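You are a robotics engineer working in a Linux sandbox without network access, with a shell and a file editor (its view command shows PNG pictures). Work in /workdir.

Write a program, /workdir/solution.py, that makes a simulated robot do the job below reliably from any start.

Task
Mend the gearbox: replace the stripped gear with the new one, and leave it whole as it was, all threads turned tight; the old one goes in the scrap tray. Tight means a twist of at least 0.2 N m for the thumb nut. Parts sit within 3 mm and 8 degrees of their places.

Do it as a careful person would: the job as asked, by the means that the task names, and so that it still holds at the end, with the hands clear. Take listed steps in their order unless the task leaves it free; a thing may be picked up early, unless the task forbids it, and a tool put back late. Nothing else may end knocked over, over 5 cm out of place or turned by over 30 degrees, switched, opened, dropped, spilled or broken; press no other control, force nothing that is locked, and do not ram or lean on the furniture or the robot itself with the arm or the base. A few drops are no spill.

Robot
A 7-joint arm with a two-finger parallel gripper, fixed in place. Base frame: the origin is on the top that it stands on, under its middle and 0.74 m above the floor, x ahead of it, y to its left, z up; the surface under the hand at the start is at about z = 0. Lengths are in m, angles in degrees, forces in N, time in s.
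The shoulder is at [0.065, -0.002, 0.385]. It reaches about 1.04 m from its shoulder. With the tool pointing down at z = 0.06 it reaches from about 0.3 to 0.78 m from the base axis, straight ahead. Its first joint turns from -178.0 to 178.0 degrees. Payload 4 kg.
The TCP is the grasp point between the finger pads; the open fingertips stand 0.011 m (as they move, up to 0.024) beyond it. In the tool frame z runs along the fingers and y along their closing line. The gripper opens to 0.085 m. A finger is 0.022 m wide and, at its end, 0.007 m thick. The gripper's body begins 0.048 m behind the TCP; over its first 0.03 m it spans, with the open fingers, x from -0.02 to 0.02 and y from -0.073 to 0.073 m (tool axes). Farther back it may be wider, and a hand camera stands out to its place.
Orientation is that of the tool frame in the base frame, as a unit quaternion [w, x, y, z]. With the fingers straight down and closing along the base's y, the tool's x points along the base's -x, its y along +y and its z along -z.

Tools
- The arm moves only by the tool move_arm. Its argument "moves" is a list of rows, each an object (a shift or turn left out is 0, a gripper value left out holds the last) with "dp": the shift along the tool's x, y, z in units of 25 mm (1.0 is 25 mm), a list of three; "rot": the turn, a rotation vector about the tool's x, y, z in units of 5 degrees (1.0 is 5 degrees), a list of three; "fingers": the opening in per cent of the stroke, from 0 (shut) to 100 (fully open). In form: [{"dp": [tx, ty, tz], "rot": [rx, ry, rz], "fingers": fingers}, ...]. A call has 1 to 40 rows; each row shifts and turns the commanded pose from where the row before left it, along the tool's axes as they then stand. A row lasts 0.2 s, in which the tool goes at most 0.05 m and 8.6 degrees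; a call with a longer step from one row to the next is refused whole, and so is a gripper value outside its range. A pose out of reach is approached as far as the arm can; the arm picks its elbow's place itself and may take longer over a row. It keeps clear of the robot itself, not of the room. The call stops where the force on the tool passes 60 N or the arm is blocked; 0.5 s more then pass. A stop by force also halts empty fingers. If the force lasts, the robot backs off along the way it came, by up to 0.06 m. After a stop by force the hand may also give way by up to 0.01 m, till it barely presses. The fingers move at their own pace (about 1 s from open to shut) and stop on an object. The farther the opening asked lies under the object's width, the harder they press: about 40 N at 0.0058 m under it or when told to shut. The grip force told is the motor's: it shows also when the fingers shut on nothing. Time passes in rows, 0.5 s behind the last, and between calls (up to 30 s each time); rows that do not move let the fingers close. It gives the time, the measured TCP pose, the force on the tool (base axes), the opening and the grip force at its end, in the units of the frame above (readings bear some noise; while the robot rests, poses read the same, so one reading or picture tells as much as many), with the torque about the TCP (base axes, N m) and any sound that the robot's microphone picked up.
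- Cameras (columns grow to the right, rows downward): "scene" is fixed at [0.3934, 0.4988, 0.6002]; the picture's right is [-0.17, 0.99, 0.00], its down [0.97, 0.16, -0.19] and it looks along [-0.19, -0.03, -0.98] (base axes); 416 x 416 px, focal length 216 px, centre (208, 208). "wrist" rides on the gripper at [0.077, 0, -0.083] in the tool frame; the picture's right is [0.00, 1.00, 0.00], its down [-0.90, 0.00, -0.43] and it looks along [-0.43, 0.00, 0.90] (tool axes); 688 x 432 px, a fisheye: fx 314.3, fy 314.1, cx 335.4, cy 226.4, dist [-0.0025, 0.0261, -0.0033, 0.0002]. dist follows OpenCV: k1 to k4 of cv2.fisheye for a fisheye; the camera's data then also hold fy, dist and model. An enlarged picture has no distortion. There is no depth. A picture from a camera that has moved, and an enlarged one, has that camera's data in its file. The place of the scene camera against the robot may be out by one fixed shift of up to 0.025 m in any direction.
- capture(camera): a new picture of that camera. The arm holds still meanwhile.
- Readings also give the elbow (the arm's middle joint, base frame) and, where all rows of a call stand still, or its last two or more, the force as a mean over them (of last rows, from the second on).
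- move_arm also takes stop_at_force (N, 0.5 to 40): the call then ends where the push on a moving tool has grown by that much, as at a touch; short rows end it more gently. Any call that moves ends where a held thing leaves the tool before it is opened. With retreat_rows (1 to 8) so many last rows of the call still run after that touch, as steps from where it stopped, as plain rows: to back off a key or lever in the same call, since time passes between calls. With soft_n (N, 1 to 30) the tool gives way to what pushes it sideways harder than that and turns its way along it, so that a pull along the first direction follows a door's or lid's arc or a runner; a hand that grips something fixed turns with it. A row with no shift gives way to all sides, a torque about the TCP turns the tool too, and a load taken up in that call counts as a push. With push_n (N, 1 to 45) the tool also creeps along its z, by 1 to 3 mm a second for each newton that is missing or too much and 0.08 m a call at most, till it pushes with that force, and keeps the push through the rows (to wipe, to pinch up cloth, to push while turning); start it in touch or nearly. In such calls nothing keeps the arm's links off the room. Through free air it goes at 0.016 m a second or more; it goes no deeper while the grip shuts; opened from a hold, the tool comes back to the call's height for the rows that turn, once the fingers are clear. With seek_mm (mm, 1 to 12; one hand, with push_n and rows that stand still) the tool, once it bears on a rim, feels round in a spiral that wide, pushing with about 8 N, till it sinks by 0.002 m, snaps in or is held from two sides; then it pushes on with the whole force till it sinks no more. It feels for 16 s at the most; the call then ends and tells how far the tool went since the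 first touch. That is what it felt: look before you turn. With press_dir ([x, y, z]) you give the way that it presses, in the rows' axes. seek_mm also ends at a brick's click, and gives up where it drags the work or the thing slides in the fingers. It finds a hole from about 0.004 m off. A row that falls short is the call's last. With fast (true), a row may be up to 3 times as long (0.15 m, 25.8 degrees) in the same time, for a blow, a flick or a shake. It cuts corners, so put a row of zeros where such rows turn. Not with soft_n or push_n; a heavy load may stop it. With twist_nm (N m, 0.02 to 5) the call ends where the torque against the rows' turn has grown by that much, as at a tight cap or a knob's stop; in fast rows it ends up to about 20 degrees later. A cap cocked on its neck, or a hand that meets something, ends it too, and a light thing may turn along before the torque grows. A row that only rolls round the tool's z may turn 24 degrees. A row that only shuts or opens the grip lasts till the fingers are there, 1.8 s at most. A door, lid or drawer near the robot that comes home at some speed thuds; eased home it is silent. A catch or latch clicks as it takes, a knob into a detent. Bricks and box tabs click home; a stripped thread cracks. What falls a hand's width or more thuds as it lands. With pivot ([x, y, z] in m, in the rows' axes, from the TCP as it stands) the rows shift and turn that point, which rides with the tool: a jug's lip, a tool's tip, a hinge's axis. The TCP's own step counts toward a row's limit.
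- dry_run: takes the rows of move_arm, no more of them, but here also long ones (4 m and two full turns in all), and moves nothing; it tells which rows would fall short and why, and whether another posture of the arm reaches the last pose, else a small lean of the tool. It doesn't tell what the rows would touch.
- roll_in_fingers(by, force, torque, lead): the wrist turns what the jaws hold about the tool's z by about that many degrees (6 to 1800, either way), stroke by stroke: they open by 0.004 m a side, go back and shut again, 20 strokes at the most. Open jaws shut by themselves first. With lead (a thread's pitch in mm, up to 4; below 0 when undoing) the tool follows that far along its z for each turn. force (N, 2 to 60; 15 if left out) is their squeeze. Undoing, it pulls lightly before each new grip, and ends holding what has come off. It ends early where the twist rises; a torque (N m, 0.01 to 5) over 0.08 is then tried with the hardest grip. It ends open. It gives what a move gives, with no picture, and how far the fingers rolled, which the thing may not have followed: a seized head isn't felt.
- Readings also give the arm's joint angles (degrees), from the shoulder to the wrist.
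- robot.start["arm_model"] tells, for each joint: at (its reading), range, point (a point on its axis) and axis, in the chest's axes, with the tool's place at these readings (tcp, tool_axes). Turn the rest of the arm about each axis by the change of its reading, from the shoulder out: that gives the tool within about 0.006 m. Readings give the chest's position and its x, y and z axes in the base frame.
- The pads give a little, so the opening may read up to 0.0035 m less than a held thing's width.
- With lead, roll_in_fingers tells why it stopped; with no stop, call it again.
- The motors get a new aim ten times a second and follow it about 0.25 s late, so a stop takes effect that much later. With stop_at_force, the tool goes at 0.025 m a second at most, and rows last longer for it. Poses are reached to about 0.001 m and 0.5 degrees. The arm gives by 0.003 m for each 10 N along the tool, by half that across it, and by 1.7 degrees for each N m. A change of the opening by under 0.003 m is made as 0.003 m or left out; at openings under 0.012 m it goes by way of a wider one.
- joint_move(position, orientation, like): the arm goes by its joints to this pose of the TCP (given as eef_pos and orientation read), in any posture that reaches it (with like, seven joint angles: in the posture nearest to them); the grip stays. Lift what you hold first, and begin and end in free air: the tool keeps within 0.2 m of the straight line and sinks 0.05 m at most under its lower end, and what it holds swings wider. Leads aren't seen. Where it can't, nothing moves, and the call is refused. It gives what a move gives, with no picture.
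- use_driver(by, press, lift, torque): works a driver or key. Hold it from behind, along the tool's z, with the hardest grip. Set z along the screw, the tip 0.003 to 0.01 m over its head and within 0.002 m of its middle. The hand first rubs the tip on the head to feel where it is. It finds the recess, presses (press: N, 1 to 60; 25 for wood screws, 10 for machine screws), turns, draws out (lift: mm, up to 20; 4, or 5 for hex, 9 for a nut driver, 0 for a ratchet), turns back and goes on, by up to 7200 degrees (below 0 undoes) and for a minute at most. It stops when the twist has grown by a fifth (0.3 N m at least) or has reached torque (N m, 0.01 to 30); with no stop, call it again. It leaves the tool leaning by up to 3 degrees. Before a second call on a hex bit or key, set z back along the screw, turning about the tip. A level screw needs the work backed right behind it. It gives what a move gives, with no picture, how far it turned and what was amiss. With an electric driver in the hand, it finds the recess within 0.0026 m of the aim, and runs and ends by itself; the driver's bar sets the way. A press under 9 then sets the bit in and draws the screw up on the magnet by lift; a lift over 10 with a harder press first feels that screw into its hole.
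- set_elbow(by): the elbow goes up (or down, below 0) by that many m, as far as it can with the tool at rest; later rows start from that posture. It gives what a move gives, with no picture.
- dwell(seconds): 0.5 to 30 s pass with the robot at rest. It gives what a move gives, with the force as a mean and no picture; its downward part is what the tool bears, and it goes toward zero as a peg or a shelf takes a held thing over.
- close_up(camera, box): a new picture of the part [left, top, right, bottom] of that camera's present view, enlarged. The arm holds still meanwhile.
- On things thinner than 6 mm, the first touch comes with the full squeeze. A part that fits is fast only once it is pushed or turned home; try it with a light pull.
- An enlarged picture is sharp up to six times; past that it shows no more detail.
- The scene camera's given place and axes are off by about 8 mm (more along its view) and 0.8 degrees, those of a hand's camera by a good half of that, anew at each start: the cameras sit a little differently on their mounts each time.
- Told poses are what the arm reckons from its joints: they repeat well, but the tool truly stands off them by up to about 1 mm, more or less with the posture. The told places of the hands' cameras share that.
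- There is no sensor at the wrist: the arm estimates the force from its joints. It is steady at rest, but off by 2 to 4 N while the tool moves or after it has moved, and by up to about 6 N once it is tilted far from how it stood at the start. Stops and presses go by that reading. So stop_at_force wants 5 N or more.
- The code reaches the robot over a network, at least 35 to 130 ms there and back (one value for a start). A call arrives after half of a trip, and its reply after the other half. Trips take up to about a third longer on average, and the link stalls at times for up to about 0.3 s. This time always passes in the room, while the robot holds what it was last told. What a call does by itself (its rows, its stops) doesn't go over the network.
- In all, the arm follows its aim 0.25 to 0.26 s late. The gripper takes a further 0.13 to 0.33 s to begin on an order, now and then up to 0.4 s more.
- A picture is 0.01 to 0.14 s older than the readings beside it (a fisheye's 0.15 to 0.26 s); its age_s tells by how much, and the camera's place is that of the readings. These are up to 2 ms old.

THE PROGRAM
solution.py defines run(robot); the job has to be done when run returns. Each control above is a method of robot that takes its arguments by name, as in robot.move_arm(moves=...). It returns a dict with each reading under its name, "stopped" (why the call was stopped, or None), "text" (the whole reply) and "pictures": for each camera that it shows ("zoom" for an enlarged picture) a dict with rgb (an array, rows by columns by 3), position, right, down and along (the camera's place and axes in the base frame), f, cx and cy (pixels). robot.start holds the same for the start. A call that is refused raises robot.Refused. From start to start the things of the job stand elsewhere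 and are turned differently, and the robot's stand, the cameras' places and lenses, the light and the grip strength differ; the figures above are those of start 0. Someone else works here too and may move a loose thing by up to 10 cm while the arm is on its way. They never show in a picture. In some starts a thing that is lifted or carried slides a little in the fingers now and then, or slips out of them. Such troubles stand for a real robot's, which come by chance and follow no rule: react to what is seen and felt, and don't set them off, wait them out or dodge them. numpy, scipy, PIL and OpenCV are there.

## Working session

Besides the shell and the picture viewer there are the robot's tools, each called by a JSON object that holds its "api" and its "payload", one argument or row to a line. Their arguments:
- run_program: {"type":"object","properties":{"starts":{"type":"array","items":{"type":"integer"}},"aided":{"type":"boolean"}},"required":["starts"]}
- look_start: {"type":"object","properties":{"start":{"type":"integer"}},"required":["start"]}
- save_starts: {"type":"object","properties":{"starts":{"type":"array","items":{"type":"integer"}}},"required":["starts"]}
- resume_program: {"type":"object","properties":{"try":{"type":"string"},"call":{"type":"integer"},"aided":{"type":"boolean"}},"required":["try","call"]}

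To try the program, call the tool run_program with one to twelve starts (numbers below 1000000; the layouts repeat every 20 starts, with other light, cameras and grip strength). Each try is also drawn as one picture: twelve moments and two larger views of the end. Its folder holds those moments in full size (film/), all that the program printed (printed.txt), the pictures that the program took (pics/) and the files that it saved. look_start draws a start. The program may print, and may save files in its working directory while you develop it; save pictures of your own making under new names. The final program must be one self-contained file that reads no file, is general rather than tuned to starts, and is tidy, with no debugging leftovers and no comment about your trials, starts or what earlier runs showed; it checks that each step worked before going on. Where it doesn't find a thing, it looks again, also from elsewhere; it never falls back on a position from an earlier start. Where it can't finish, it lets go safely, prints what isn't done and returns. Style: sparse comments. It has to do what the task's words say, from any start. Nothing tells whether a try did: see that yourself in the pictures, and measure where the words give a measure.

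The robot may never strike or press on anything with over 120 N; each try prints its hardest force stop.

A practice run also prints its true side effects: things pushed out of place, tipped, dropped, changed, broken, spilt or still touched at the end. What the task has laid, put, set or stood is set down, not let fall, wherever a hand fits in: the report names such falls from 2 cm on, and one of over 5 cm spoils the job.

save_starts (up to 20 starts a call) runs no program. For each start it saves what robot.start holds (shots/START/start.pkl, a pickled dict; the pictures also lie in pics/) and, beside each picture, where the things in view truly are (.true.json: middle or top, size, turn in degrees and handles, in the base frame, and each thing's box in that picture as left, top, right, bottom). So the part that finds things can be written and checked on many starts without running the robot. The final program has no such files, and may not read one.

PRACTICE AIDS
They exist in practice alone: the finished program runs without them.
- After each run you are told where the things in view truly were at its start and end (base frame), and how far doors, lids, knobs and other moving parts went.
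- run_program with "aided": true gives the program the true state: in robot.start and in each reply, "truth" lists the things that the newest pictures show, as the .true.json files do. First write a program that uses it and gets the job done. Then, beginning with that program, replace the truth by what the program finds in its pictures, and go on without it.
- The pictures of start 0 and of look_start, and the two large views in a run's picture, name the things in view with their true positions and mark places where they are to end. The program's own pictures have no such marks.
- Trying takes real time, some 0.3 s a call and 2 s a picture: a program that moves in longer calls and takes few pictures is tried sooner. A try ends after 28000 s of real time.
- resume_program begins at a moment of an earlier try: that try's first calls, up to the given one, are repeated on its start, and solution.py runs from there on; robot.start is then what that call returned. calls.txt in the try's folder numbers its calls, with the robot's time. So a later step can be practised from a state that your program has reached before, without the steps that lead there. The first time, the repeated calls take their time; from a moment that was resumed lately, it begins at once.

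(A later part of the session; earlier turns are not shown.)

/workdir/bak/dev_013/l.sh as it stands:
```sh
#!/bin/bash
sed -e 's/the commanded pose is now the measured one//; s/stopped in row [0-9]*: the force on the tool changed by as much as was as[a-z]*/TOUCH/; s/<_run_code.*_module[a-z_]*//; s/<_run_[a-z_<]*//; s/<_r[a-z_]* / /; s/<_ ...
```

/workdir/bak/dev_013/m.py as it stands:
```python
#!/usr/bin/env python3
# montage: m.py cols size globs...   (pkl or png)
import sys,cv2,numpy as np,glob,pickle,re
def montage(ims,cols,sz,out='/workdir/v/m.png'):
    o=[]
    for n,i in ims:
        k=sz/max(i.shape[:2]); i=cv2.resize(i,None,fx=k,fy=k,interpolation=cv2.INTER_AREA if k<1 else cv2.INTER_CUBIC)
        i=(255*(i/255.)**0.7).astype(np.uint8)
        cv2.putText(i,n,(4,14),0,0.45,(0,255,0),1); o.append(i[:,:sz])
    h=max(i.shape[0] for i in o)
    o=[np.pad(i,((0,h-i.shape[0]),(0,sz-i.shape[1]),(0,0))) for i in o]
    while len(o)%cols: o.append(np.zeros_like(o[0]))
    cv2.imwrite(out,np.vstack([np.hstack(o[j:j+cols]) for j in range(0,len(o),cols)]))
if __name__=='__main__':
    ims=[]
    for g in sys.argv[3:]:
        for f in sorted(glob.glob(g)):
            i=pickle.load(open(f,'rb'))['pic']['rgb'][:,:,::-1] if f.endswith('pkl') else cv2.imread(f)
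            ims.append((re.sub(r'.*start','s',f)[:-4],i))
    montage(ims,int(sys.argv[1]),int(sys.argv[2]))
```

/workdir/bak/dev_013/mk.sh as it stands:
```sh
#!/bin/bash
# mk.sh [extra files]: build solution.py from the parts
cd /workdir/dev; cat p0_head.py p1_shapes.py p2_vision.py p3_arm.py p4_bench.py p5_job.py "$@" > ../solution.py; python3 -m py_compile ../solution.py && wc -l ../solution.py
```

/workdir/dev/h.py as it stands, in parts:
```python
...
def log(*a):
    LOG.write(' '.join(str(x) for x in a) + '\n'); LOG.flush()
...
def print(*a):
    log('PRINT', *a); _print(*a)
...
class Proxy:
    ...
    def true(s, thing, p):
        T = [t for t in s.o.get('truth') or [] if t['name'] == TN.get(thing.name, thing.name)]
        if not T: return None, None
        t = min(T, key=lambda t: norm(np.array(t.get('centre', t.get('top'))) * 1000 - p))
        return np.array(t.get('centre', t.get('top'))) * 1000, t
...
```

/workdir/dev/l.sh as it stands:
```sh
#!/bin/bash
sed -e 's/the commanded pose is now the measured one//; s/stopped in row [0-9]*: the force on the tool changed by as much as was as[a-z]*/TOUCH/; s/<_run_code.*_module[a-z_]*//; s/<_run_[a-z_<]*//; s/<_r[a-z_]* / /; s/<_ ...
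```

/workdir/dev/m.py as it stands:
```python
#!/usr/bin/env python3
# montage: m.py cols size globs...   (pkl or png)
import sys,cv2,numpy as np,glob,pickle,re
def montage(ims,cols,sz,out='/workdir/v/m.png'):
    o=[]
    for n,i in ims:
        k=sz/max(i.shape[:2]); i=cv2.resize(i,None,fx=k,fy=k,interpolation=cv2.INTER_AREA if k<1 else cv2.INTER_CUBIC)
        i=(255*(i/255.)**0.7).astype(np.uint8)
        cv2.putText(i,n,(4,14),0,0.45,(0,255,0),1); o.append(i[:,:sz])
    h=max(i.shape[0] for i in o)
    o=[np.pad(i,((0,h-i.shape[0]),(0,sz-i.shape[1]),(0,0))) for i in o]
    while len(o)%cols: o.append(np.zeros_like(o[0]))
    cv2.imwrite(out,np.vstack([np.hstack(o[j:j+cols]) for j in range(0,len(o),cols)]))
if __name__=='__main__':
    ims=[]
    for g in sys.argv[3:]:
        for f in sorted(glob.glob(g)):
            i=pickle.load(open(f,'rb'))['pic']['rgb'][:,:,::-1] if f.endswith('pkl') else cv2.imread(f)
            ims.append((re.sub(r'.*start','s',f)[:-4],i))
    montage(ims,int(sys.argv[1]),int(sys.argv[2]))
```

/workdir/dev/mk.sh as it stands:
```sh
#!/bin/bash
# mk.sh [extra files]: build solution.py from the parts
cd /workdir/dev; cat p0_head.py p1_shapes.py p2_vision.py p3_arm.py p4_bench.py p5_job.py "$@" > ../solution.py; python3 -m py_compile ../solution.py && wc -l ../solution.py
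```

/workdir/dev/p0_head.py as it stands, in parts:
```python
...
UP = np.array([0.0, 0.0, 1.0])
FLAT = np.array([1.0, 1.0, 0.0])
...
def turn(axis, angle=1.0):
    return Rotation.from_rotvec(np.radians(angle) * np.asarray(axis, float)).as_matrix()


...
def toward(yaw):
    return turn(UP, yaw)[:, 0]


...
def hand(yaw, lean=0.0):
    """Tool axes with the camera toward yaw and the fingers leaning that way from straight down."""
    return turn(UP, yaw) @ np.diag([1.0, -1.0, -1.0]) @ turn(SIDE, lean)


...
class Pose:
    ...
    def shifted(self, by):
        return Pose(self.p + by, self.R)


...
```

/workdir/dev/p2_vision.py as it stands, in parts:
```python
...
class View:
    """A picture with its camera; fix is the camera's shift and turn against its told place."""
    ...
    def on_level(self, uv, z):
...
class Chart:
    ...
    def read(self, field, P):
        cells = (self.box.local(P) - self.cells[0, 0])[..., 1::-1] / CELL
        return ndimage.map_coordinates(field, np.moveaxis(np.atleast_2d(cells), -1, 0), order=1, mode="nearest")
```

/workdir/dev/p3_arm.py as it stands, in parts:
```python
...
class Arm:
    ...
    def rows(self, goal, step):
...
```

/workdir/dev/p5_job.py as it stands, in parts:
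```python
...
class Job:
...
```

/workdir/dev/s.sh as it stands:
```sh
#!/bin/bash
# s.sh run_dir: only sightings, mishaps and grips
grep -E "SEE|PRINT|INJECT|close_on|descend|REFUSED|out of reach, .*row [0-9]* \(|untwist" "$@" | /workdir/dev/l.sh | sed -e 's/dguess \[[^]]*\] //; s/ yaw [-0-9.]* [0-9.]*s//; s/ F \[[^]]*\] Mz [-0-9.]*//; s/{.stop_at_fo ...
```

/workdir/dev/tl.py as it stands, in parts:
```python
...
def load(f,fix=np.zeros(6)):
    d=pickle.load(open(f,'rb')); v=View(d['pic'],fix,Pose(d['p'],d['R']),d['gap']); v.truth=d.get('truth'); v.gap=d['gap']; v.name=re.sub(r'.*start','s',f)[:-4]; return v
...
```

```bash
cd /workdir; cat runs/016_start40/log.txt | head -30; ls runs/016_start40; cat dev/tl.py dev/off.py dev/t6.py
```

```text
1 1  rise<first_views<search<find_gearbox<_w<_run  p [-19.6 471.7 338.6] F [-0.5, -0.4, -0.9] Mz 0.01 gap 85.3 q [94 26 -7 85  3 68 77] stopped in row 1: the arm was blocked (arm near the robot's body); the ['stops so far: 1']
PRINT Stopped: the arm didn't get there: stopped in row 1: the arm was blocked (arm near the robot's body); the commanded pose is now the measured one.
PRINT Not done: finding the parts.
calls.txt
film
film.png
log.txt
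pics
printed.txt
solution.py
import sys,glob,pickle,re,time
sys.path.insert(0,'/workdir/dev')
for f in ('p0_head','p1_shapes','p2_vision','p3_arm','p4_bench','p5_job'): exec(open(f'/workdir/dev/{f}.py').read())
from m import montage
np.set_printoptions(precision=2,suppress=True,linewidth=170)
def load(f,fix=np.zeros(6)):
    d=pickle.load(open(f,'rb')); v=View(d['pic'],fix,Pose(d['p'],d['R']),d['gap']); v.truth=d.get('truth'); v.gap=d['gap']; v.name=re.sub(r'.*start','s',f)[:-4]; return v
def truth(v,name,near=None):
    T=[t for t in v.truth if t['name']==name]
    if not T: return None
    return min(T,key=lambda t:norm(np.array(t['centre'])*1000-(v.tool.p if near is None else near)))
def draw(v,solids,pose,crop=0,im=None):
    im=v.rgb[:,:,::-1].copy() if im is None else im
    P,T,s=outline(v,solids,pose,1.5); uv=v.pixel(pose(P))
    k=1
    if crop and len(uv):
        lo=np.maximum(uv.min(0)-crop,0).astype(int); hi=(uv.max(0)+crop).astype(int); im=im[lo[1]:hi[1],lo[0]:hi[0]]; uv=uv-lo
        k=688/max(im.shape[:2]); im=cv2.resize(im,None,fx=k,fy=k,interpolation=cv2.INTER_CUBIC); uv=(uv+.5)*k-.5
    for u in uv: cv2.circle(im,tuple(np.round(u*8).astype(int)),12,(255,0,255),-1,cv2.LINE_AA,3)
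    return v.name,im
class _A: pass
BENCH=Bench(_A()); TH={t.name:t for t in BENCH.things+[BENCH.gearbox]}
def load2(f):
    d=pickle.load(open(f,'rb')); v=load(f,d['fix']); v.d=d
    if 'name' in d: v.thing=TH[d['name']]; v.fit=Pose(*d['pose']); v.guesses=[Pose(*g) for g in d['guesses']]
    return v
exec(open('/workdir/dev/tl.py').read())
def offline(run):
    """A Job with the chart and the things of a saved run, as after the survey."""
    n=int(run.split('start')[-1])%20
    class R_: start=pickle.load(open('/workdir/shots/0/start.pkl','rb')); Refused=KeyError
    job=Job(R_); b=job.bench; V=[load2(f) for f in sorted(glob.glob(f'/workdir/runs/{run}/*.pkl'))[:14]]
    V=[v for v in V if v.d['box']]; b.box=Pose(*V[0].d['box']); az=job.arm.azimuth(b.box.p); b.yaw=az+wrap(2*(heading(b.box.R[:,0])-az))/2
    b.chart=Chart(b.box); job.arm.fix=V[0].d['fix']
    for p in b.fitted: p.pose=b.seat(p)
    for v in [v for v in V if 'wide' in v.name][:2]: b.chart.add(v)
    for v in V:
        for t in (b.tray,b.new):
            if v.d.get('name')==t.name and t.pose is None and v.d['share']>.34 and 'spot' in v.name: t.pose=v.fit
    b.chart.explain(b.tray); b.surveyed=True
    return job
exec(open('/workdir/dev/tl.py').read())
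ims=[]
for g in sys.argv[3:]:
  raw=g.endswith('!'); g=g.rstrip('!')
  for f in sorted(glob.glob('runs/'+g+'*pkl')):
    v=load2(f); 
    if 'name' in v.d:
        n,i=draw(v,v.thing.solids,v.fit,60) if not raw else (v.name,v.rgb[:,:,::-1].copy()); ims.append((n+' %.2f'%v.d['share'],i))
    else: ims.append((v.name,v.rgb[:,:,::-1].copy()))
montage(ims,int(sys.argv[1]),int(sys.argv[2]))
```

```bash
cd /workdir; ls shots; cat > dev/t17.py <<'E'
exec(open('/workdir/dev/tl.py').read())
for d in sorted(glob.glob('shots/*/start.pkl'),key=lambda s:int(s.split('/')[1])):
    s=pickle.load(open(d,'rb')); m=s['arm_model']
    T=[t for f in glob.glob(d[:-9]+'pics/*true.json') for t in (lambda j: j if isinstance(j,list) else j.get('things',j))(__import__('json').load(open(f)))]
    print(d.split('/')[1], np.array(s['eef_pos'])*1000, np.array(s['joint angles']), np.array(s['elbow'])*1000, np.array(s['pictures']['scene']['position'])*1000, np.array(m['point'][0])*1000)
E
python3 dev/t17.py; cat runs/016_start40/calls.txt; ls runs/016_start40/film
```

```text
0
1
10
11
12
13
14
15
16
17
18
19
2
3
4
40
5
6
7
8
9
0 [226.  445.6 288.4] [ 65.   29.2  -6.7  90.6   3.7  60.5 107.3] [151.1 183.  753.1] [393.4 498.8 600.2] [  60.     0.  -128.3]
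1 [415.4 189.3 315.5] [  2.2  22.1 -34.9 101.3  14.2  60.9 137.9] [215.1  -1.1 775.9] [ 71.3 484.6 611.2] [  60.     0.  -128.3]
2 [151.1 448.3 345.2] [74.2 23.4 -6.1 88.5  2.6 68.2 99.2] [110.8 159.  771.2] [228.1 640.5 761.8] [  60.     0.  -128.3]
3 [ 367.7 -307.1  292.4] [ -41.6   23.6    5.    98.9   -2.4   57.6 -132.5] [ 182.9 -115.9  770. ] [229.7 616.3 629.8] [  60.     0.  -128.3]
4 [-112.9 -440.6  292.1] [-109.    28.1    3.9   91.3   -2.1   60.5  -66.5] [ -10.  -186.1  755.9] [ 211.7 -644.5  761. ] [  60.     0.  -128.3]
5 [ -39.  -458.3  363.1] [-98.1  23.7   6.4  84.4  -2.7  72.  -75.2] [  30.9 -166.8  769.9] [ 216.7 -635.9  762.7] [  60.     0.  -128.3]
6 [ 317.5 -332.1  374.8] [ -49.8   16.9    3.3   92.2   -0.9   70.9 -126.6] [135.2 -97.  786.9] [410.8 471.1 617.5] [  60.     0.  -128.3]
7 [-230.5 -397.6  358.7] [-116.1   27.3   16.5   80.2   -8.    73.7  -46.9] [ -31.1 -172.   758. ] [ 209.2 -632.   766.4] [  60.     0.  -128.3]
8 [ 277.8 -366.3  363.5] [ -56.5   18.2    4.1   92.5   -1.4   69.3 -119.2] [ 128.  -113.1  783.9] [230.6 617.  627.5] [  60.     0.  -128.3]
9 [-199.3 -391.3  312.1] [-121.2   26.5    3.7   90.    -1.8   63.7  -54.7] [ -42.  -158.1  761. ] [  46.2 -642.2  760.7] [  60.     0.  -128.3]
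10 [535.6 136.7 341. ] [-11.2  36.1 -47.7  80.2  26.8  75.3 142.3] [297.9 -54.9 728.1] [420.2 475.6 619. ] [  60.     0.  -128.3]
11 [482.5 250.4 314.9] [ 14.7  31.6 -25.5  84.5  14.2  67.1 137.6] [271.9  49.9 745.1] [ 73.7 486.3 612.5] [  60.     0.  -128.3]
12 [-249.  -386.7  326.3] [-125.9   28.8    4.6   83.2   -2.4   68.1  -49.2] [ -62.8 -161.9  753. ] [  42.4 -641.4  761.5] [  60.     0.  -128.3]
13 [542.7 -33.8 294.3] [  26.8   35.9   50.9   90.1  -29.3   68.2 -150.1] [287. 106. 723.] [ 70.5 493.7 766.8] [  60.     0.  -128.3]
14 [ -20.7 -459.1  320.9] [-98.7  25.5   2.1  89.7  -1.   64.8 -79. ] [  27.  -179.1  763.9] [ 206.9 -491.7  603.1] [  60.     0.  -128.3]
15 [469.8  27.3 350.4] [-43.4  43.7 -85.4  95.3  43.9  83.  133. ] [ 260.1 -204.1  694. ] [ 75.4 495.4 770.6] [  60.     0.  -128.3]
16 [ 213.7 -430.7  344. ] [ -68.1   23.1    3.5   89.    -1.5   67.9 -108. ] [ 117.1 -156.1  771.9] [  59.  -496.2  601. ] [  60.     0.  -128.3]
17 [ 136.3 -439.   362.1] [-77.2  20.8   4.5  89.1  -1.7  70.2 -98. ] [  87.8 -147.   778. ] [218.1 618.2 619.4] [  60.     0.  -128.3]
18 [ 281.8 -331.9  344.9] [ -52.1   15.8    5.6   99.7   -1.7   64.6 -121.8] [127.  -93.9 788.9] [ 67.2 623.8 618.4] [  60.     0.  -128.3]
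19 [ 196.8 -421.4  390. ] [ -68.7   19.3    5.    85.9   -1.7   74.9 -106.1] [ 106.  -131.9  781.9] [  62.6 -647.2  762. ] [  60.     0.  -128.3]
40 [-19.6 471.6 338.9] [94.6 26.5 -7.3 85.   3.4 68.7 77.6] [ 49.9 187.  762.1] [388.2 642.6 762.4] [  60.     0.  -128.3]
1 0.8 s move_arm
00_0s.png
01_0s.png
02_0s.png
03_0s.png
04_0s.png
05_0s.png
06_1s.png
07_1s.png
08_1s.png
09_1s.png
10_1s.png
11_1s.png
```

View /workdir/runs/016_start40/film.png

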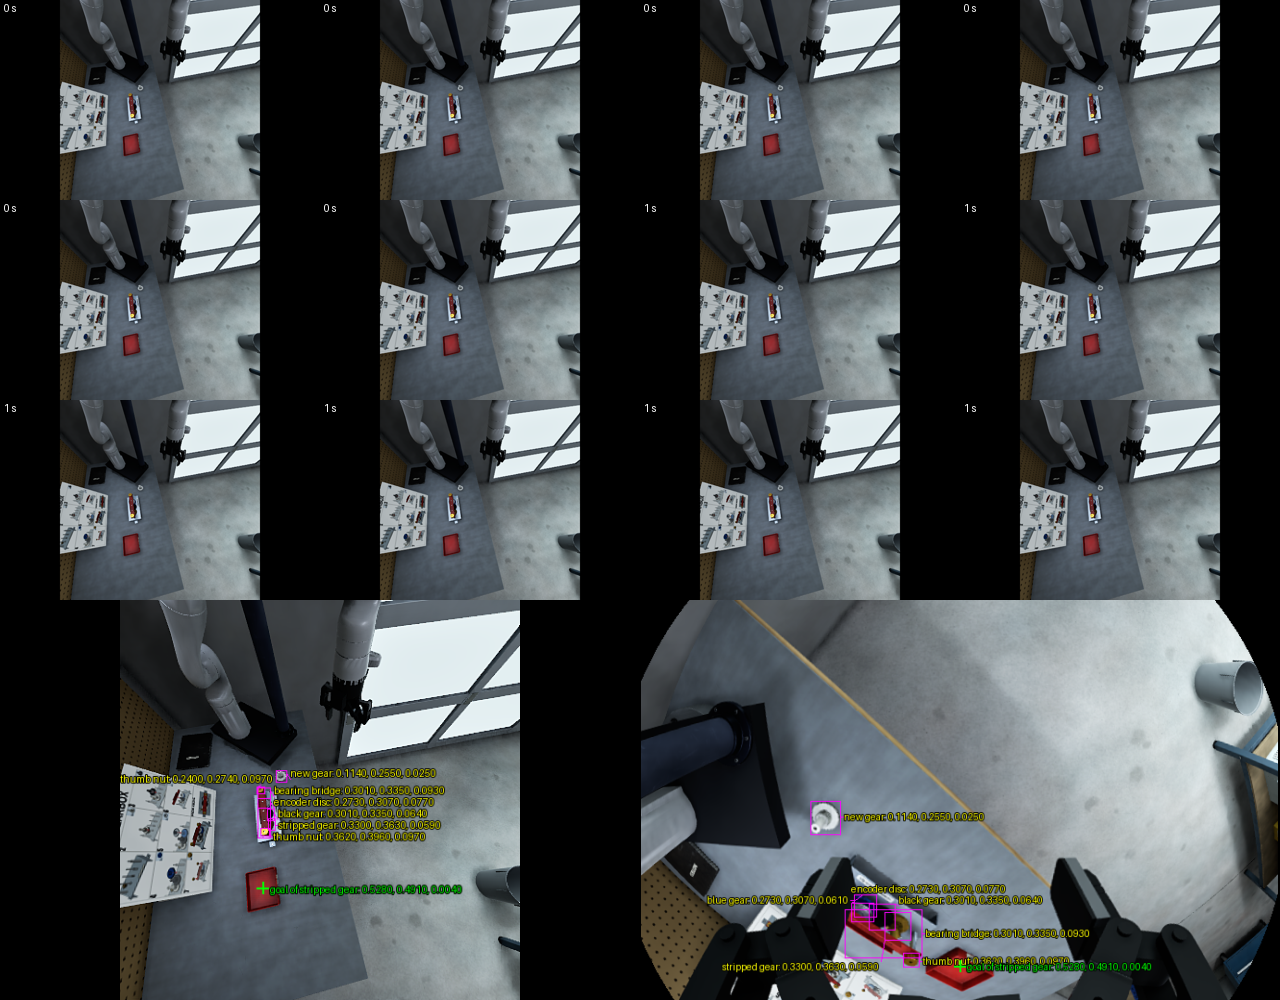

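```bash
cd /workdir; cat > dev/x5.py <<'E'


def _run(robot):
    job = Job(robot); arm = job.arm
    def at(az, r, z, yaw=0, lean=0): return Pose(arm.shoulder * FLAT + toward(az) * r + UP * z, hand(az + yaw, lean))
    def dry(goal, tag):
        t0 = time.time()
        o = robot.r.dry_run(moves=arm.rows(goal, 40)[:40]); log('DRY', tag, repr(o['text']), [k for k in o], '%.1f' % (time.time() - t0))
    def go(goal, **k):
        try: arm.go(goal, **k); return True
        except Trouble as t: log('T', t); return False
    dry(arm.aim.shifted(30 * UP), 'rise')
    dry(at(110, 470, 340), 'further')
    dry(at(70, 470, 340), 'back')
    go(Pose(at(75, 470, 340).p, turn(UP, -20) @ arm.pose.R))
    for r, z in ((470, 340), (340, 370), (650, 200), (280, 150)):
        go(at(70, r, z)); arm.read(robot.set_elbow(by=0.3))
        for az in (85, 90, 95, 100, 110, 130): dry(at(az, r, z), f'{az} {r} {z}')
        for az in range(80, 130, 4):
            if not go(at(az, r, z)): break
        log('ELBOW', robot.o['elbow'])
E
dev/mk.sh h.py x5.py
cat > dev/t18.py <<'E'
exec(open('/workdir/dev/tl.py').read())
s=pickle.load(open('shots/40/start.pkl','rb')); v=View(s['pictures']['wrist'],np.zeros(6))
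cv2.imwrite('v/m.png',cv2.resize(v.rgb[:,:,::-1],None,fx=1.6,fy=1.6))
E
python3 dev/t18.py
```

```text
1438 ../solution.py
```

{"api": "run_program", "payload": {
  "starts": [40],
  "aided": true
}}

```text
start 40: the program ran to its end; ended at 68 s after 80 calls; force stops 0; side effects: none; picture: runs/018_start40/film.png
truly, at the start (base frame, m): new gear middle [0.114, 0.255, 0.025], turned 3.0 degrees; black gear middle [0.301, 0.335, 0.064], turned -135.0 degrees; blue gear middle [0.273, 0.307, 0.061], turned -132.0 degrees; encoder disc middle [0.273, 0.307, 0.077], turned -135.0 degrees; bearing bridge middle [0.301, 0.335, 0.093], turned -135.0 degrees; thumb nut middle [0.362, 0.396, 0.097], turned -135.0 degrees; thumb nut middle [0.24, 0.274, 0.097], turned -135.0 degrees; stripped gear middle [0.33, 0.363, 0.059], turned -135.0 degrees; scrap top [0.528, 0.491, 0.004], turned -135.0 degrees
truly, at the end (base frame, m): new gear middle [0.114, 0.255, 0.025], turned 3.0 degrees; black gear middle [0.301, 0.335, 0.064], turned -135.0 degrees; blue gear middle [0.273, 0.307, 0.061], turned -132.0 degrees; encoder disc middle [0.273, 0.307, 0.077], turned -135.0 degrees; bearing bridge middle [0.301, 0.335, 0.093], turned -135.0 degrees; thumb nut middle [0.362, 0.396, 0.097], turned -135.0 degrees; thumb nut middle [0.24, 0.274, 0.097], turned -135.0 degrees; stripped gear middle [0.33, 0.363, 0.059], turned -135.0 degrees; scrap top [0.528, 0.491, 0.004], turned -135.0 degrees
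```

View /workdir/v/m.png

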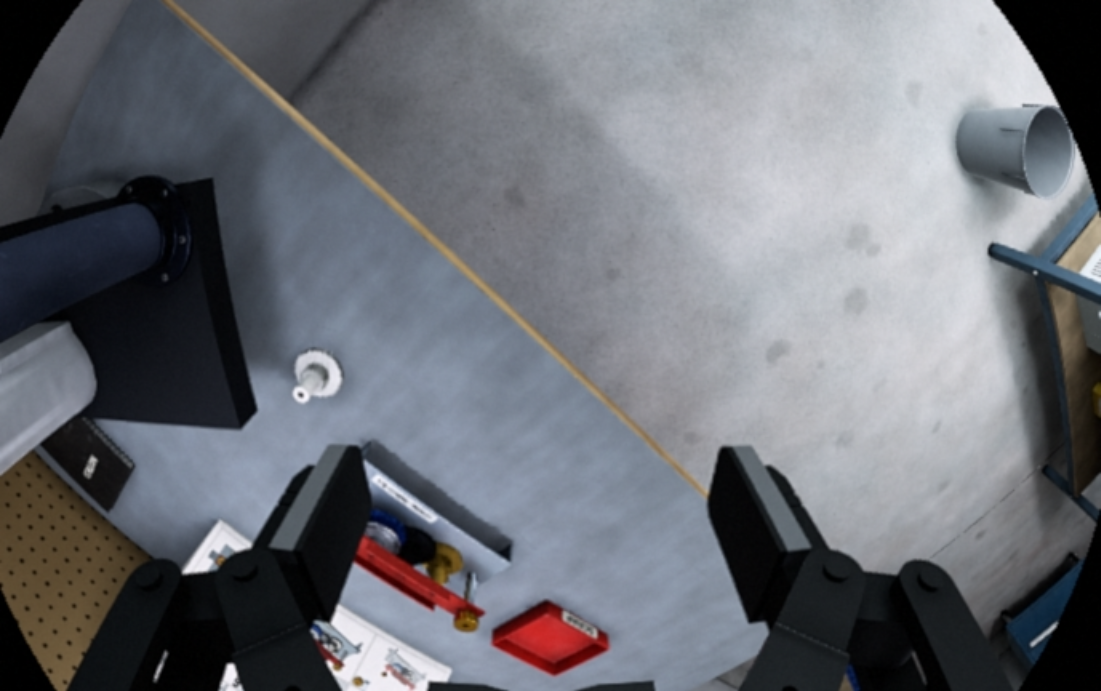

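```bash
cd /workdir; cat runs/018_start40/log.txt | dev/l.sh | cut -c1-330 | sed -e "s/\['t', .*//" | head -90; cat > dev/t18.py <<'E'
exec(open('/workdir/dev/tl.py').read())
s=pickle.load(open('shots/40/start.pkl','rb')); v=View(s['pictures']['wrist'],np.zeros(6))
for n,uv,z in (('corner',(257,412),0),('corner top',(240,428),40),('corner top',(240,428),30),('far corner top',(212,180),35),('flange',(160,228),45),('flange r',(190,240),45),('gear',(318,372),7)):
    print(n,v.on_level(np.array(uv)/1.6,z))
E
python3 dev/t18.py
```

```text
DRY rise 'every row is in reach' ['stopped', 'text', 'every row is in reach', 'truth', 'pictures'] 0.3
DRY further 'every row is in reach' ['stopped', 'text', 'every row is in reach', 'truth', 'pictures'] 0.3
DRY back 'every row is in reach' ['stopped', 'text', 'every row is in reach', 'truth', 'pictures'] 0.2
1 2 _run_code p [181.5 453.9 340.1] F [-0.6, 0.8, -2.2] Mz 0.07 gap 85.3 q [74 25 0 86 0 68 85] 
2 5 _run_code p [220. 441.5 340.5] F [-0.9, 0.1, -0.6] Mz 0.13 gap 85.3 q [83 25 20 87 -9 69 8] 
3 6 set_elbow _run_code {'by': 0.3} p [220.2 441.3 340.7] F [-0.6, -0.1, -0.7] Mz 0.14 gap 85.3 q [83 25 20 87 -9 69 8] ['out of reach, approached as far as the arm can: row 1']
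DRY 85 470 340 'every row is in reach' ['stopped', 'text', 'every row is in reach', 'truth', 'pictures'] 0.2
DRY 90 470 340 'every row is in reach' ['stopped', 'text', 'every row is in reach', 'truth', 'pictures'] 0.4
DRY 95 470 340 'every row is in reach' ['stopped', 'text', 'every row is in reach', 'truth', 'pictures'] 0.4
DRY 100 470 340 'every row is in reach' ['stopped', 'text', 'every row is in reach', 'truth', 'pictures'] 0.4
DRY 110 470 340 'every row is in reach' ['stopped', 'text', 'every row is in reach', 'truth', 'pictures'] 0.5
DRY 130 470 340 'every row is in reach' ['stopped', 'text', 'every row is in reach', 'truth', 'pictures'] 0.7
4 8 _run_code p [140.7 462.7 339.1] F [-1.6, 0.0, -2.8] Mz 0.17 gap 85.3 q [92 25 17 87 -7 68 7] 
5 8 _run_code p [109.5 467.9 339.8] F [-1.1, 0.3, -0.2] Mz -0.03 gap 85.3 q [94 25 15 87 -7 68 6] 
6 10 _run_code p [76.5 469.2 340.3] F [-0.7, 0.5, -0.5] Mz 0.16 gap 85.3 q [93 25 8 87 -4 68 4] 
7 10 _run_code p [43.8 469.8 340.1] F [-0.7, -0.8, -0.9] Mz 0.08 gap 85.3 q [91 25 0 86 0 68 0] 
8 11 _run_code p [10.7 467.2 339.4] F [-2.0, 1.0, -1.3] Mz 0.18 gap 85.3 q [91 25 -6 86 2 68 -2] 
9 12 _run_code p [-21.8 462.6 339.7] F [-0.7, 0.6, 0.0] Mz 0.12 gap 85.3 q [92 25 -11 86 5 68 -4] 
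10 13 _run_code p [-53.8 455.2 339.7] F [-2.0, 1.4, -1.3] Mz 0.19 gap 85.3 q [92 26 -17 86 8 68 -7] 
11 14 _run_code p [-54. 455.3 339.6] F [0.5, 1.1, -0.1] Mz 0.26 gap 85.3 q [92 26 -17 86 8 68 -7] stopped in row 1: the arm was blocked (arm near the robot's body); the ['stops so far: 1']
T the arm didn't get there: stopped in row 1: the arm was blocked (arm near the robot's body); 
ELBOW [0.0579, 0.184, 0.763]
12 14 _run_code p [-53.7 455.4 339.8] F [0.0, 0.6, 0.0] Mz 0.25 gap 85.3 q [92 26 -17 86 8 68 -7] stopped in row 1: the arm was blocked (arm near the robot's body); the ['stops so far: 2']
T the arm didn't get there: stopped in row 1: the arm was blocked (arm near the robot's body); 
13 15 set_elbow _run_code {'by': 0.3} p [-53.7 455.3 339.7] F [0.0, 0.7, 0.2] Mz 0.26 gap 85.3 q [92 26 -17 86 8 68 -6] ['out of reach, approached as far as the arm can: row 1', 'stops so far: 2']
DRY 85 340 370 'every row is in reach' ['stopped', 'text', 'every row is in reach', 'truth', 'pictures'] 0.2
DRY 90 340 370 'every row is in reach' ['stopped', 'text', 'every row is in reach', 'truth', 'pictures'] 0.2
DRY 95 340 370 'every row is in reach' ['stopped', 'text', 'every row is in reach', 'truth', 'pictures'] 0.2
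DRY 100 340 370 'every row is in reach' ['stopped', 'text', 'every row is in reach', 'truth', 'pictures'] 0.4
DRY 110 340 370 'every row is in reach' ['stopped', 'text', 'every row is in reach', 'truth', 'pictures'] 0.7
DRY 130 340 370 'every row is in reach' ['stopped', 'text', 'every row is in reach', 'truth', 'pictures'] 0.3
14 18 _run_code p [118.6 335.6 370.9] F [-0.9, -0.3, -0.1] Mz 0.16 gap 85.3 q [67 7 -13 105 2 67 -2] ['stops so far: 2']
15 20 _run_code p [95.9 337.9 369.8] F [-1.1, 0.9, -1.2] Mz 0.03 gap 85.3 q [69 7 -15 105 2 67 -2] ['stops so far: 2']
16 21 _run_code p [72. 339.2 370.2] F [-0.4, 1.1, -0.4] Mz 0.02 gap 85.3 q [72 7 -17 105 2 67 -2] ['stops so far: 2']
17 21 _run_code p [48.4 339.7 369.9] F [-1.9, 1.3, -0.6] Mz 0.06 gap 85.3 q [74 7 -20 105 2 66 -2] ['stops so far: 2']
18 22 _run_code p [24.7 338.2 369.8] F [-2.3, -1.0, -1.1] Mz 0.01 gap 85.3 q [76 8 -22 105 3 66 -3] ['stops so far: 2']
19 23 _run_code p [1. 334.9 369.9] F [-1.2, -0.3, -1.1] Mz 0.14 gap 85.3 q [78 8 -24 105 3 66 -3] ['stops so far: 2']
20 24 _run_code p [-22.3 330. 369.7] F [-0.6, 2.4, -0.8] Mz 0.03 gap 85.3 q [81 8 -26 105 4 67 -4] ['stops so far: 2']
21 25 _run_code p [-44.9 323.1 370.1] F [-1.5, 0.2, 0.5] Mz 0.08 gap 85.3 q [71 10 -43 105 7 67 -8] ['stops so far: 2']
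22 27 _run_code p [-67.5 315.3 370.4] F [-1.3, 0.2, 0.4] Mz 0.04 gap 85.3 q [64 13 -57 104 13 68 -14] ['stops so far: 2']
23 28 _run_code p [-89.2 305.8 370.5] F [-0.4, 0.8, 0.3] Mz 0.07 gap 85.3 q [61 17 -68 104 17 69 -19] ['stops so far: 2']
24 29 _run_code p [-110.1 294.5 370.3] F [0.5, 2.4, -0.6] Mz 0.1 gap 85.3 q [62 22 -77 104 23 71 -26] ['stops so far: 2']
25 30 _run_code p [-129.9 281.9 370.4] F [-0.1, 0.8, -1.0] Mz 0.29 gap 85.3 q [64 26 -83 104 27 73 -31] ['stops so far: 2']
26 31 _run_code p [-149.4 268. 369.6] F [1.1, 1.8, -0.9] Mz 0.15 gap 85.3 q [68 32 -89 104 33 77 -38] ['stops so far: 2']
ELBOW [0.1519, 0.2001, 0.744]
27 35 _run_code p [280.8 611.9 200.6] F [-0.9, 0.5, -1.1] Mz 0.11 gap 85.3 q [52 67 -57 50 52 82 -23] ['stops so far: 2']
28 38 set_elbow _run_code {'by': 0.3} p [281. 612.3 201.1] F [0.6, 1.8, -1.7] Mz 0.03 gap 85.3 q [69 57 -3 51 3 70 -1] ['out of reach, approached as far as the arm can: row 1', 'stops so far: 2']
DRY 85 650 200 'every row is in reach' ['stopped', 'text', 'every row is in reach', 'truth', 'pictures'] 0.2
DRY 90 650 200 'every row is in reach' ['stopped', 'text', 'every row is in reach', 'truth', 'pictures'] 0.2
DRY 95 650 200 'every row is in reach' ['stopped', 'text', 'every row is in reach', 'truth', 'pictures'] 0.2
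DRY 100 650 200 'every row is in reach' ['stopped', 'text', 'every row is in reach', 'truth', 'pictures'] 0.2
DRY 110 650 200 'every row is in reach' ['stopped', 'text', 'every row is in reach', 'truth', 'pictures'] 0.2
DRY 130 650 200 'every row is in reach' ['stopped', 'text', 'every row is in reach', 'truth', 'pictures'] 0.3
29 39 _run_code p [173.7 640.4 200.8] F [0.6, -0.1, 1.3] Mz 0.26 gap 85.3 q [77 57 -5 52 4 70 -2] ['stops so far: 2']
30 40 _run_code p [127.8 646.6 200.5] F [-0.7, 0.7, -2.4] Mz 0.24 gap 85.3 q [81 57 -6 52 5 70 -2] ['stops so far: 2']
31 41 _run_code p [82.9 649.6 200.6] F [-0.6, 1.3, -1.2] Mz 0.09 gap 85.3 q [85 57 -7 52 6 70 -2] ['stops so far: 2']
32 42 _run_code p [37.1 649.7 200.5] F [-1.6, 0.8, -0.3] Mz 0.07 gap 85.3 q [88 57 -7 51 6 71 -3] ['stops so far: 2']
33 44 _run_code p [-7.9 647.1 200.3] F [-0.5, 0.8, -0.2] Mz 0.04 gap 85.3 q [92 57 -8 51 7 70 -4] ['stops so far: 2']
34 45 _run_code p [-52.8 640.4 200.4] F [-1.8, 2.0, 0.1] Mz 0.22 gap 85.3 q [96 57 -9 51 8 71 -4] ['stops so far: 2']
35 46 _run_code p [-97.3 630.7 200.] F [-0.5, 2.0, -0.9] Mz 0.13 gap 85.3 q [100 57 -10 51 8 71 -4] ['stops so far: 2']
36 47 _run_code p [-140.1 618.5 200.4] F [-1.0, 0.7, 0.0] Mz 0.17 gap 85.3 q [103 57 -10 52 9 71 -4] ['stops so far: 2']
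37 48 _run_code p [-183.2 603. 200.1] F [-0.2, -0.4, -0.9] Mz 0.15 gap 85.3 q [107 57 -11 51 10 71 -4] ['stops so far: 2']
38 49 _run_code p [-225.2 584. 199.9] F [0.1, 1.4, -0.4] Mz 0.14 gap 85.3 q [111 57 -12 52 11 70 -5] ['stops so far: 2']
39 50 _run_code p [-265.2 563.1 200.8] F [-1.0, 1.5, -0.3] Mz 0.02 gap 85.3 q [115 58 -12 51 11 72 -5] ['stops so far: 2']
40 51 _run_code p [-303.8 538.4 200.2] F [-0.9, 2.7, -1.9] Mz 0.13 gap 85.3 q [118 57 -13 52 12 71 -6] ['stops so far: 2']
41 52 _run_code p [-340.8 512.4 200.4] F [-1.0, 0.9, 0.5] Mz 0.11 gap 85.3 q [122 58 -14 51 12 71 -6] ['stops so far: 2']
ELBOW [-0.126, 0.3041, 0.6089]
42 56 _run_code p [155.8 264.8 149.5] F [-1.6, 0.3, -0.7] Mz 0.04 gap 85.3 q [62 27 -10 135 15 17 -15] ['stops so far: 2']
43 57 set_elbow _run_code {'by': 0.3} p [155.1 264.2 149.8] F [-1.2, -0.3, 0.4] Mz 0.01 gap 85.3 q [62 27 -10 135 15 17 -15] ['out of reach, approached as far as the arm can: row 1', 'stops so far: 2']
DRY 85 280 150 'every row is in reach' ['stopped', 'text', 'every row is in reach', 'truth', 'pictures'] 0.2
DRY 90 280 150 'every row is in reach' ['stopped', 'text', 'every row is in reach', 'truth', 'pictures'] 0.2
DRY 95 280 150 'every row is in reach' ['stopped', 'text', 'every row is in reach', 'truth', 'pictures'] 0.2
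DRY 100 280 150 'every row is in reach' ['stopped', 'text', 'every row is in reach', 'truth', 'pictures'] 0.2
DRY 110 280 150 'every row is in reach' ['stopped', 'text', 'every row is in reach', 'truth', 'pictures'] 0.4
DRY 130 280 150 "would fall short: row 5, 6, 7, 8 (row 5: the arm would meet the robot's body; short by 0.012 m and 2.0 degrees; no clear posture reaches the last pose from here; it does with the tool turned by [10.0, -12.0, 0.0] degrees about the base axes)" ['stopped', 'text', 'would fall short', 'truth', 'pictures'] 0.4
44 60 _run_code p [109.1 275.1 149.9] F [-0.8, 0.3, -0.4] Mz 0.1 gap 85.3 q [70 27 -11 136 17 17 -17] ['stops so far: 2']
45 60 _run_code p [89.7 278.2 150.] F [0.9, 1.9, 0.4] Mz 0.02 gap 85.3 q [74 27 -11 136 17 17 -18] ['stops so far: 2']
46 61 _run_code p [69.8 279.8 149.9] F [0.6, 1.5, -0.1] Mz 0.17 gap 85.3 q [79 27 -11 136 19 17 -19] ['stops so far: 2']
47 62 _run_code p [50.4 279.9 149.6] F [-1.3, 0.7, 0.4] Mz 0.17 gap 85.3 q [82 27 -12 136 19 17 -20] ['stops so far: 2']
48 63 _run_code p [30.7 278.1 149.5] F [-1.7, 0.1, 0.4] Mz 0.15 gap 85.3 q [85 27 -13 136 20 17 -20] ['stops so far: 2']
49 64 _run_code p [11.5 276. 149.8] F [-1.7, 1.0, -1.4] Mz 0.05 gap 85.3 q [88 27 -14 136 21 17 -20] ['stops so far: 2']
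50 64 _run_code p [-8. 271.9 150.] F [-0.5, 1.0, -0.9] Mz 0.2 gap 85.3 q [93 27 -13 135 21 18 -22] ['stops so far: 2']
51 66 _run_code p [-26.2 266.7 150.2] F [-0.7, 0.4, -1.4] Mz 0.03 gap 85.3 q [92 28 -19 136 28 18 -29] ['stops so far: 2']
52 67 _run_code p [-45.2 259.9 150.] F [-0.3, 1.5, -1.1] Mz 0.01 gap 85.3 q [92 29 -25 135 36 21 -37] ['stops so far: 2']
53 68 _run_code p [-46.3 259.6 150.2] F [0.7, 2.4, -0.5] Mz 0.03 gap 85.3 q [92 29 -25 135 36 21 -37] ["out of reach, approached as far as the arm can: row 1 (row 1: the arm would meet the robot's body; short by 0.018 m and 4.0 degrees)", 'stops so far: 2']
T the arm didn't get there: out of reach
ELBOW [0.0578, 0.2062, 0.7512]
corner [165.02 165.75   0.  ]
corner top [160.52 166.92  40.  ]
corner top [167.27 158.93  30.  ]
far corner top [-86.05 193.24  35.  ]
flange [-51.65 131.73  45.  ]
flange r [-36.9  165.87  45.  ]
gear [111.7  257.25   7.  ]
```

```bash
cd /workdir
for s in 2 32; do echo == $s; dev/s.sh runs/016_start$s/log.txt | awk '/INJECT|PRINT/{c=7} c-->0' | tail -n +1 | cut -c1-140 | head -${N:-60} | tail -32; done
```

```text
== 2
265 531 grip<check_grip<close_on<_w p [436.5 543.1 38.6] gap 27.9 q [53 63 -12 79 48 27 110] 
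PRINT black gear: the fingers missed the black gear
 SEE 38 spot black gear share 0.70 [485.9 563.7 26.5] tilt 119 ERR [-0.3 1.2 -0.5] tilt 119
 SEE 39 confirm black gear share 0.49 [485.9 563.2 27.5] tilt 119 ERR [-0.2 0.8 0.4] tilt 119
277 556 grip<close_on<_w p [454.1 543.5 38.5] gap 0.0 q [53 63 -7 77 37 24 123] stopped in row 1: the held thing left the tool; the commande
278 557 grip<check_grip<close_on<_w p [454.1 543.5 38.4] gap 27.9 q [53 63 -7 77 37 24 123] 
PRINT black gear: the fingers missed the black gear
 SEE 41 spot black gear share 0.71 [493.8 570.1 26.1] tilt 119 ERR [0.4 0.6 -0.9] tilt 119
 SEE 42 confirm black gear share 0.48 [493.8 569.4 27.4] tilt 119 ERR [0.4 -0.2 0.3] tilt 119
289 581 grip<close_on<_w p [463.9 546.8 38.3] gap 0.0 q [50 64 -10 76 38 24 128] stopped in row 1: the held thing left the tool; the command
290 582 grip<check_grip<close_on<_w p [463.8 546.8 38.2] gap 27.9 q [50 64 -10 76 38 24 129] 
PRINT black gear: the fingers missed the black gear
 SEE 44 spot black gear share 0.70 [487.1 594.4 26.1] tilt 119 ERR [-0.3 1.9 -0.9] tilt 119
 SEE 45 confirm black gear share 0.52 [487. 593.2 25.8] tilt 118 ERR [-0.4 0.3 -0.8] tilt 119
301 605 grip<close_on<_w p [465. 562.4 37.2] gap 22.9 q [54 64 1 74 -3 21 3] 
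302 606 grip<check_grip<close_on<_w p [465. 562.4 37.1] gap 28.3 q [54 64 1 74 -3 21 3] 
PRINT black gear: the fingers missed the black gear
 SEE 47 spot black gear share 0.69 [486.8 594. 26.1] tilt 119 ERR [0.3 0.5 -0.9] tilt 119
 SEE 48 confirm black gear share 0.51 [486.7 593.4 26.] tilt 118 ERR [0.2 -0.4 -0.6] tilt 119
313 624 grip<close_on<_w p [465. 562.8 37.4] gap 22.5 q [54 64 0 74 -2 21 3] 
314 626 grip<check_grip<close_on<_w p [465. 562.8 37.4] gap 27.9 q [54 64 0 74 -2 21 3] 
PRINT black gear: the fingers missed the black gear
 SEE 50 spot black gear share 0.68 [486.9 594.8 25.9] tilt 119 ERR [0.2 1.5 -1.1] tilt 119
 SEE 51 confirm black gear share 0.51 [486.6 593.8 26.] tilt 118 ERR [-0.1 0.1 -0.7] tilt 119
325 643 grip<close_on<_w p [464.7 563. 37.8] gap 0.0 q [54 64 1 74 -2 21 1] stopped in row 1: the held thing left the tool; the commanded po
326 645 grip<check_grip<close_on<_w p [464.8 563. 37.7] gap 27.9 q [54 64 1 74 -2 21 1] 
PRINT black gear: the fingers missed the black gear
 SEE 53 spot black gear share 0.45 [515.3 540. 29.5] tilt 123 ERR [-0.8 0.4 1.5] tilt 119
 SEE 54 confirm black gear share 0.63 [517.3 539.2 28.2] tilt 119 ERR [0.2 0. 1.2] tilt 119
337 663 grip<close_on<_w p [506.7 571. 42.5] gap 0.0 q [51 83 -4 20 4 75 57] 
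338 664 grip<check_grip<close_on<_w p [506.5 569.6 39.6] gap 27.9 q [51 84 -4 20 4 75 57] 
PRINT black gear: the fingers missed the black gear
== 32
 SEE 102 spot new gear share 0.04 [-222.4 -572.2 49.8] tilt 177 ERR [-119. -11.7 5.9] tilt 106
 SEE 103 spot new gear share 0.04 [-222.9 -609.4 50.1] tilt 179 ERR [-120.7 -49.9 6.1] tilt 106
PRINT new gear: the new gear is not to be seen
 SEE 140 spot new gear share 0.25 [-80.7 -560.8 25.4] tilt 112 ERR [-1.8 -2.2 -3.1] tilt 106
 SEE 141 spot new gear share 0.24 [-218.4 -403.6 27.4] tilt 114 ERR [-121.6 134.2 -1.8] tilt 106
 SEE 142 spot new gear share 0.03 [-222.4 -539.9 50.] tilt 178 ERR [-119.6 20.6 6.] tilt 106
 SEE 143 spot new gear share 0.04 [-222.2 -596. 49.9] tilt 178 ERR [-119.4 -36. 6.] tilt 106
 SEE 144 spot new gear share 0.01 [-263.3 -398.7 26.8] tilt 113 ERR [-183.4 167.8 -1.9] tilt 106
 SEE 145 spot new gear share 0.16 [63.9 -664. 27.2] tilt 114 ERR [149.7 -87.9 -1.9] tilt 106
PRINT new gear: the new gear is not to be seen
 SEE 182 spot new gear share 0.27 [-80.9 -560.9 25.4] tilt 112 ERR [-2. -2.2 -3.1] tilt 106
 SEE 183 spot new gear share 0.22 [-218.7 -406. 27.1] tilt 113 ERR [-121.8 131.6 -1.8] tilt 106
 SEE 184 spot new gear share 0.05 [-222.5 -538.9 50.] tilt 178 ERR [-119.5 21.3 6.] tilt 106
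 SEE 185 spot new gear share 0.04 [-222.7 -570.5 50.] tilt 179 ERR [-120.3 -10.9 6.] tilt 106
 SEE 186 spot new gear share 0.17 [65. -664.4 26.5] tilt 111 ERR [146.4 -93.2 -1.5] tilt 106
 SEE 187 spot new gear share 0.01 [-263.2 -381.8 26.9] tilt 113 ERR [-184.2 178.8 -1.8] tilt 106
PRINT new gear: the new gear is not to be seen
 SEE 224 spot new gear share 0.24 [-81. -560.8 25.9] tilt 113 ERR [-2. -2.3 -2.7] tilt 106
 SEE 225 spot new gear share 0.20 [-218.7 -404.1 27.1] tilt 113 ERR [-121.8 133.5 -1.9] tilt 106
 SEE 226 spot new gear share 0.04 [-222.8 -540.8 50.] tilt 178 ERR [-119.9 18.9 6.] tilt 106
 SEE 227 spot new gear share 0.04 [-222.4 -571. 50.] tilt 177 ERR [-119.2 -11.8 6.] tilt 106
 SEE 228 spot new gear share 0.01 [-261.7 -388.1 26.8] tilt 113 ERR [-165.9 149.7 -1.9] tilt 106
 SEE 229 spot new gear share 0.18 [63.5 -664.3 27.2] tilt 114 ERR [149.3 -88.1 -1.9] tilt 106
PRINT new gear: the new gear is not to be seen
 SEE 266 spot new gear share 0.27 [-81.3 -560.7 25.1] tilt 112 ERR [-2.4 -2.1 -3.5] tilt 106
 SEE 267 spot new gear share 0.23 [-218.9 -404.5 27.1] tilt 113 ERR [-121.9 133.1 -1.8] tilt 106
 SEE 268 spot new gear share 0.04 [-223.3 -540.5 50.] tilt 179 ERR [-121.3 20. 6.] tilt 106
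 SEE 269 spot new gear share 0.04 [-222.8 -569.1 50.1] tilt 179 ERR [-120.4 -9.2 6.1] tilt 106
 SEE 270 spot new gear share 0.01 [-307.3 -405.2 49.9] tilt 179 ERR [-204.8 154.6 5.9] tilt 106
 SEE 271 spot new gear share 0.17 [64.9 -665. 26.3] tilt 112 ERR [146.6 -93.8 -2.] tilt 106
PRINT new gear: the new gear is not to be seen
 SEE 308 spot new gear share 0.23 [-80.6 -561. 25.9] tilt 112 ERR [-1.7 -2.4 -2.6] tilt 106
```

```bash
cd /workdir; python3 dev/t6.py 4 380 '016_start32/140!' 016_start32/140 016_start2/039 016_start2/048 ; for s in 5 17 9; do echo == $s; dev/s.sh runs/016_start$s/log.txt | grep -A14 INJECT | tail -15 | cut -c1-140; done
```

```text
== 5
INJECT lay blue gear local [-10.3 -179.4 120.3]
PRINT blue gear: test lay
 SEE 23 spot blue gear share 0.18 [-12.1 -505. 0.1] tilt 6 ERR [1.2 -0.7 -9.] tilt 22
 SEE 25 spot blue gear share 0.22 [-7. -506.7 18.] tilt 178 ERR [7.2 -1.4 -9.] tilt 22
 SEE 27 spot blue gear share 0.22 [-2.2 -508.6 28.9] tilt 93 ERR [2.8 -3.2 10.4] tilt 22
 SEE 29 spot blue gear share 0.28 [-12.5 -505.5 -0.1] tilt 4 ERR [0.9 -0.8 -9.1] tilt 22
 SEE 31 spot blue gear share 0.21 [-5.8 -506.5 27.5] tilt 89 ERR [17.2 -1.5 9.7] tilt 22
 SEE 33 spot blue gear share 0.27 [-11.2 -504.7 -1.5] tilt 8 ERR [1.8 -0.6 -10.6] tilt 22
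PRINT blue gear: the blue gear is not to be seen
 SEE 35 spot blue gear share 0.18 [-12.1 -505. -0.3] tilt 7 ERR [1.1 -0.8 -9.3] tilt 22
 SEE 37 spot blue gear share 0.22 [-11.8 -505.4 -0.1] tilt 8 ERR [1.1 -1. -9.2] tilt 22
 SEE 39 spot blue gear share 0.16 [-9.6 -508.7 27.8] tilt 87 ERR [13.4 -4.1 10.3] tilt 22
 SEE 40 spot blue gear share 0.36 [-323.8 -168.7 29.1] tilt 91 ERR [-304.9 343.9 10.9] tilt 22
 SEE 41 confirm blue gear share 0.01 [-299.7 -153.7 28.6] tilt 91 ERR [-294.4 348.9 10.4] tilt 22
 SEE 43 spot blue gear share 0.21 [-5.7 -508.7 18.4] tilt 176 ERR [8.7 -3.3 -8.6] tilt 22
== 17
INJECT lay black gear local [50.2 -180.7 120.2]
PRINT black gear: test lay
 SEE 29 spot black gear share 0.26 [-9.9 -577.9 29.7] tilt 122 ERR [-4.3 -3.9 -9.1] tilt 19
 SEE 30 spot black gear share 0.27 [-108.9 -502.9 27.2] tilt 119 ERR [-68. 71.2 -10.8] tilt 19
 SEE 31 spot black gear share 0.16 [25.1 -532.7 61.2] tilt 121 ERR [65.1 45.6 22.6] tilt 19
 SEE 32 spot black gear share 0.26 [-109. -452.6 27.4] tilt 119 ERR [-68.1 121.5 -10.6] tilt 19
 SEE 33 spot black gear share 0.24 [-108.5 -540.8 27.4] tilt 119 ERR [-67.6 33.3 -10.5] tilt 19
 SEE 34 spot black gear share 0.15 [-7.9 -524.9 41.2] tilt 178 ERR [14.8 48.6 -7.3] tilt 19
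 SEE 36 spot black gear share 0.30 [-11.3 -574.5 28.1] tilt 123 ERR [-5. -5. -11.] tilt 19
 SEE 37 spot black gear share 0.21 [-111.2 -439.9 27.] tilt 118 ERR [-70. 134.2 -10.5] tilt 19
 SEE 38 spot black gear share 0.15 [23.4 -542.2 61.2] tilt 122 ERR [63.5 35.5 22.5] tilt 19
 SEE 39 spot black gear share 0.17 [-39.8 -478.5 40.8] tilt 177 ERR [-16. 94.8 -7.7] tilt 19
 SEE 40 spot black gear share 0.24 [-110.8 -499.5 27.] tilt 118 ERR [-69.7 74.6 -10.5] tilt 19
 SEE 41 spot black gear share 0.13 [-40.8 -470.7 28.3] tilt 122 ERR [-4.9 114.9 -10.5] tilt 19
 SEE 43 spot black gear share 0.27 [-8.2 -575.2 27.3] tilt 118 ERR [-3.2 -2.5 -10.4] tilt 19
== 9
INJECT lay encoder disc local [-79.9 -160.4 120.5]
PRINT encoder disc: test lay
 SEE 16 spot encoder disc share 0.23 [8.6 -427.2 13.8] tilt 175 ERR [9. -4.1 -10.2] tilt 25
 SEE 17 spot encoder disc share 0.05 [-141. -436.1 14.] tilt 178 ERR [-140.1 -12.9 -10.] tilt 25
 SEE 18 spot encoder disc share 0.05 [-141. -537.8 14.] tilt 179 ERR [-139.9 -114.9 -10.] tilt 25
 SEE 19 spot encoder disc share 0.06 [-141.1 -589.9 14.] tilt 179 ERR [-140.1 -167. -10.] tilt 25
 SEE 20 spot encoder disc share 0.05 [-140.9 -653.4 14.] tilt 178 ERR [-139.7 -230.4 -10.] tilt 25
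 SEE 21 spot encoder disc share 0.00 [101.5 -414.8 14.] tilt 180 ERR [102.5 8.2 -10.] tilt 25
 SEE 23 spot encoder disc share 0.27 [-3. -420.4 1.3] tilt 11 ERR [-2.7 1.4 -8.9] tilt 25
 SEE 24 spot encoder disc share 0.05 [-140.7 -508.7 13.9] tilt 177 ERR [-139.3 -85.6 -10.1] tilt 25
 SEE 25 spot encoder disc share 0.01 [-181.7 -469.8 14.] tilt 179 ERR [-180.8 -46.6 -10.] tilt 25
 SEE 26 spot encoder disc share 0.01 [-251.3 -483. 14.] tilt 180 ERR [-250.3 -60. -10.] tilt 25
 SEE 27 spot encoder disc share 0.03 [171. -321.8 14.] tilt 180 ERR [172.1 101.3 -10.] tilt 25
 SEE 28 spot encoder disc share 0.05 [-140.9 -648.7 14.] tilt 178 ERR [-139.6 -225.7 -10.] tilt 25
 SEE 30 spot encoder disc share 0.20 [13.3 -421.2 14.] tilt 170 ERR [13.4 1. -9.9] tilt 25
```

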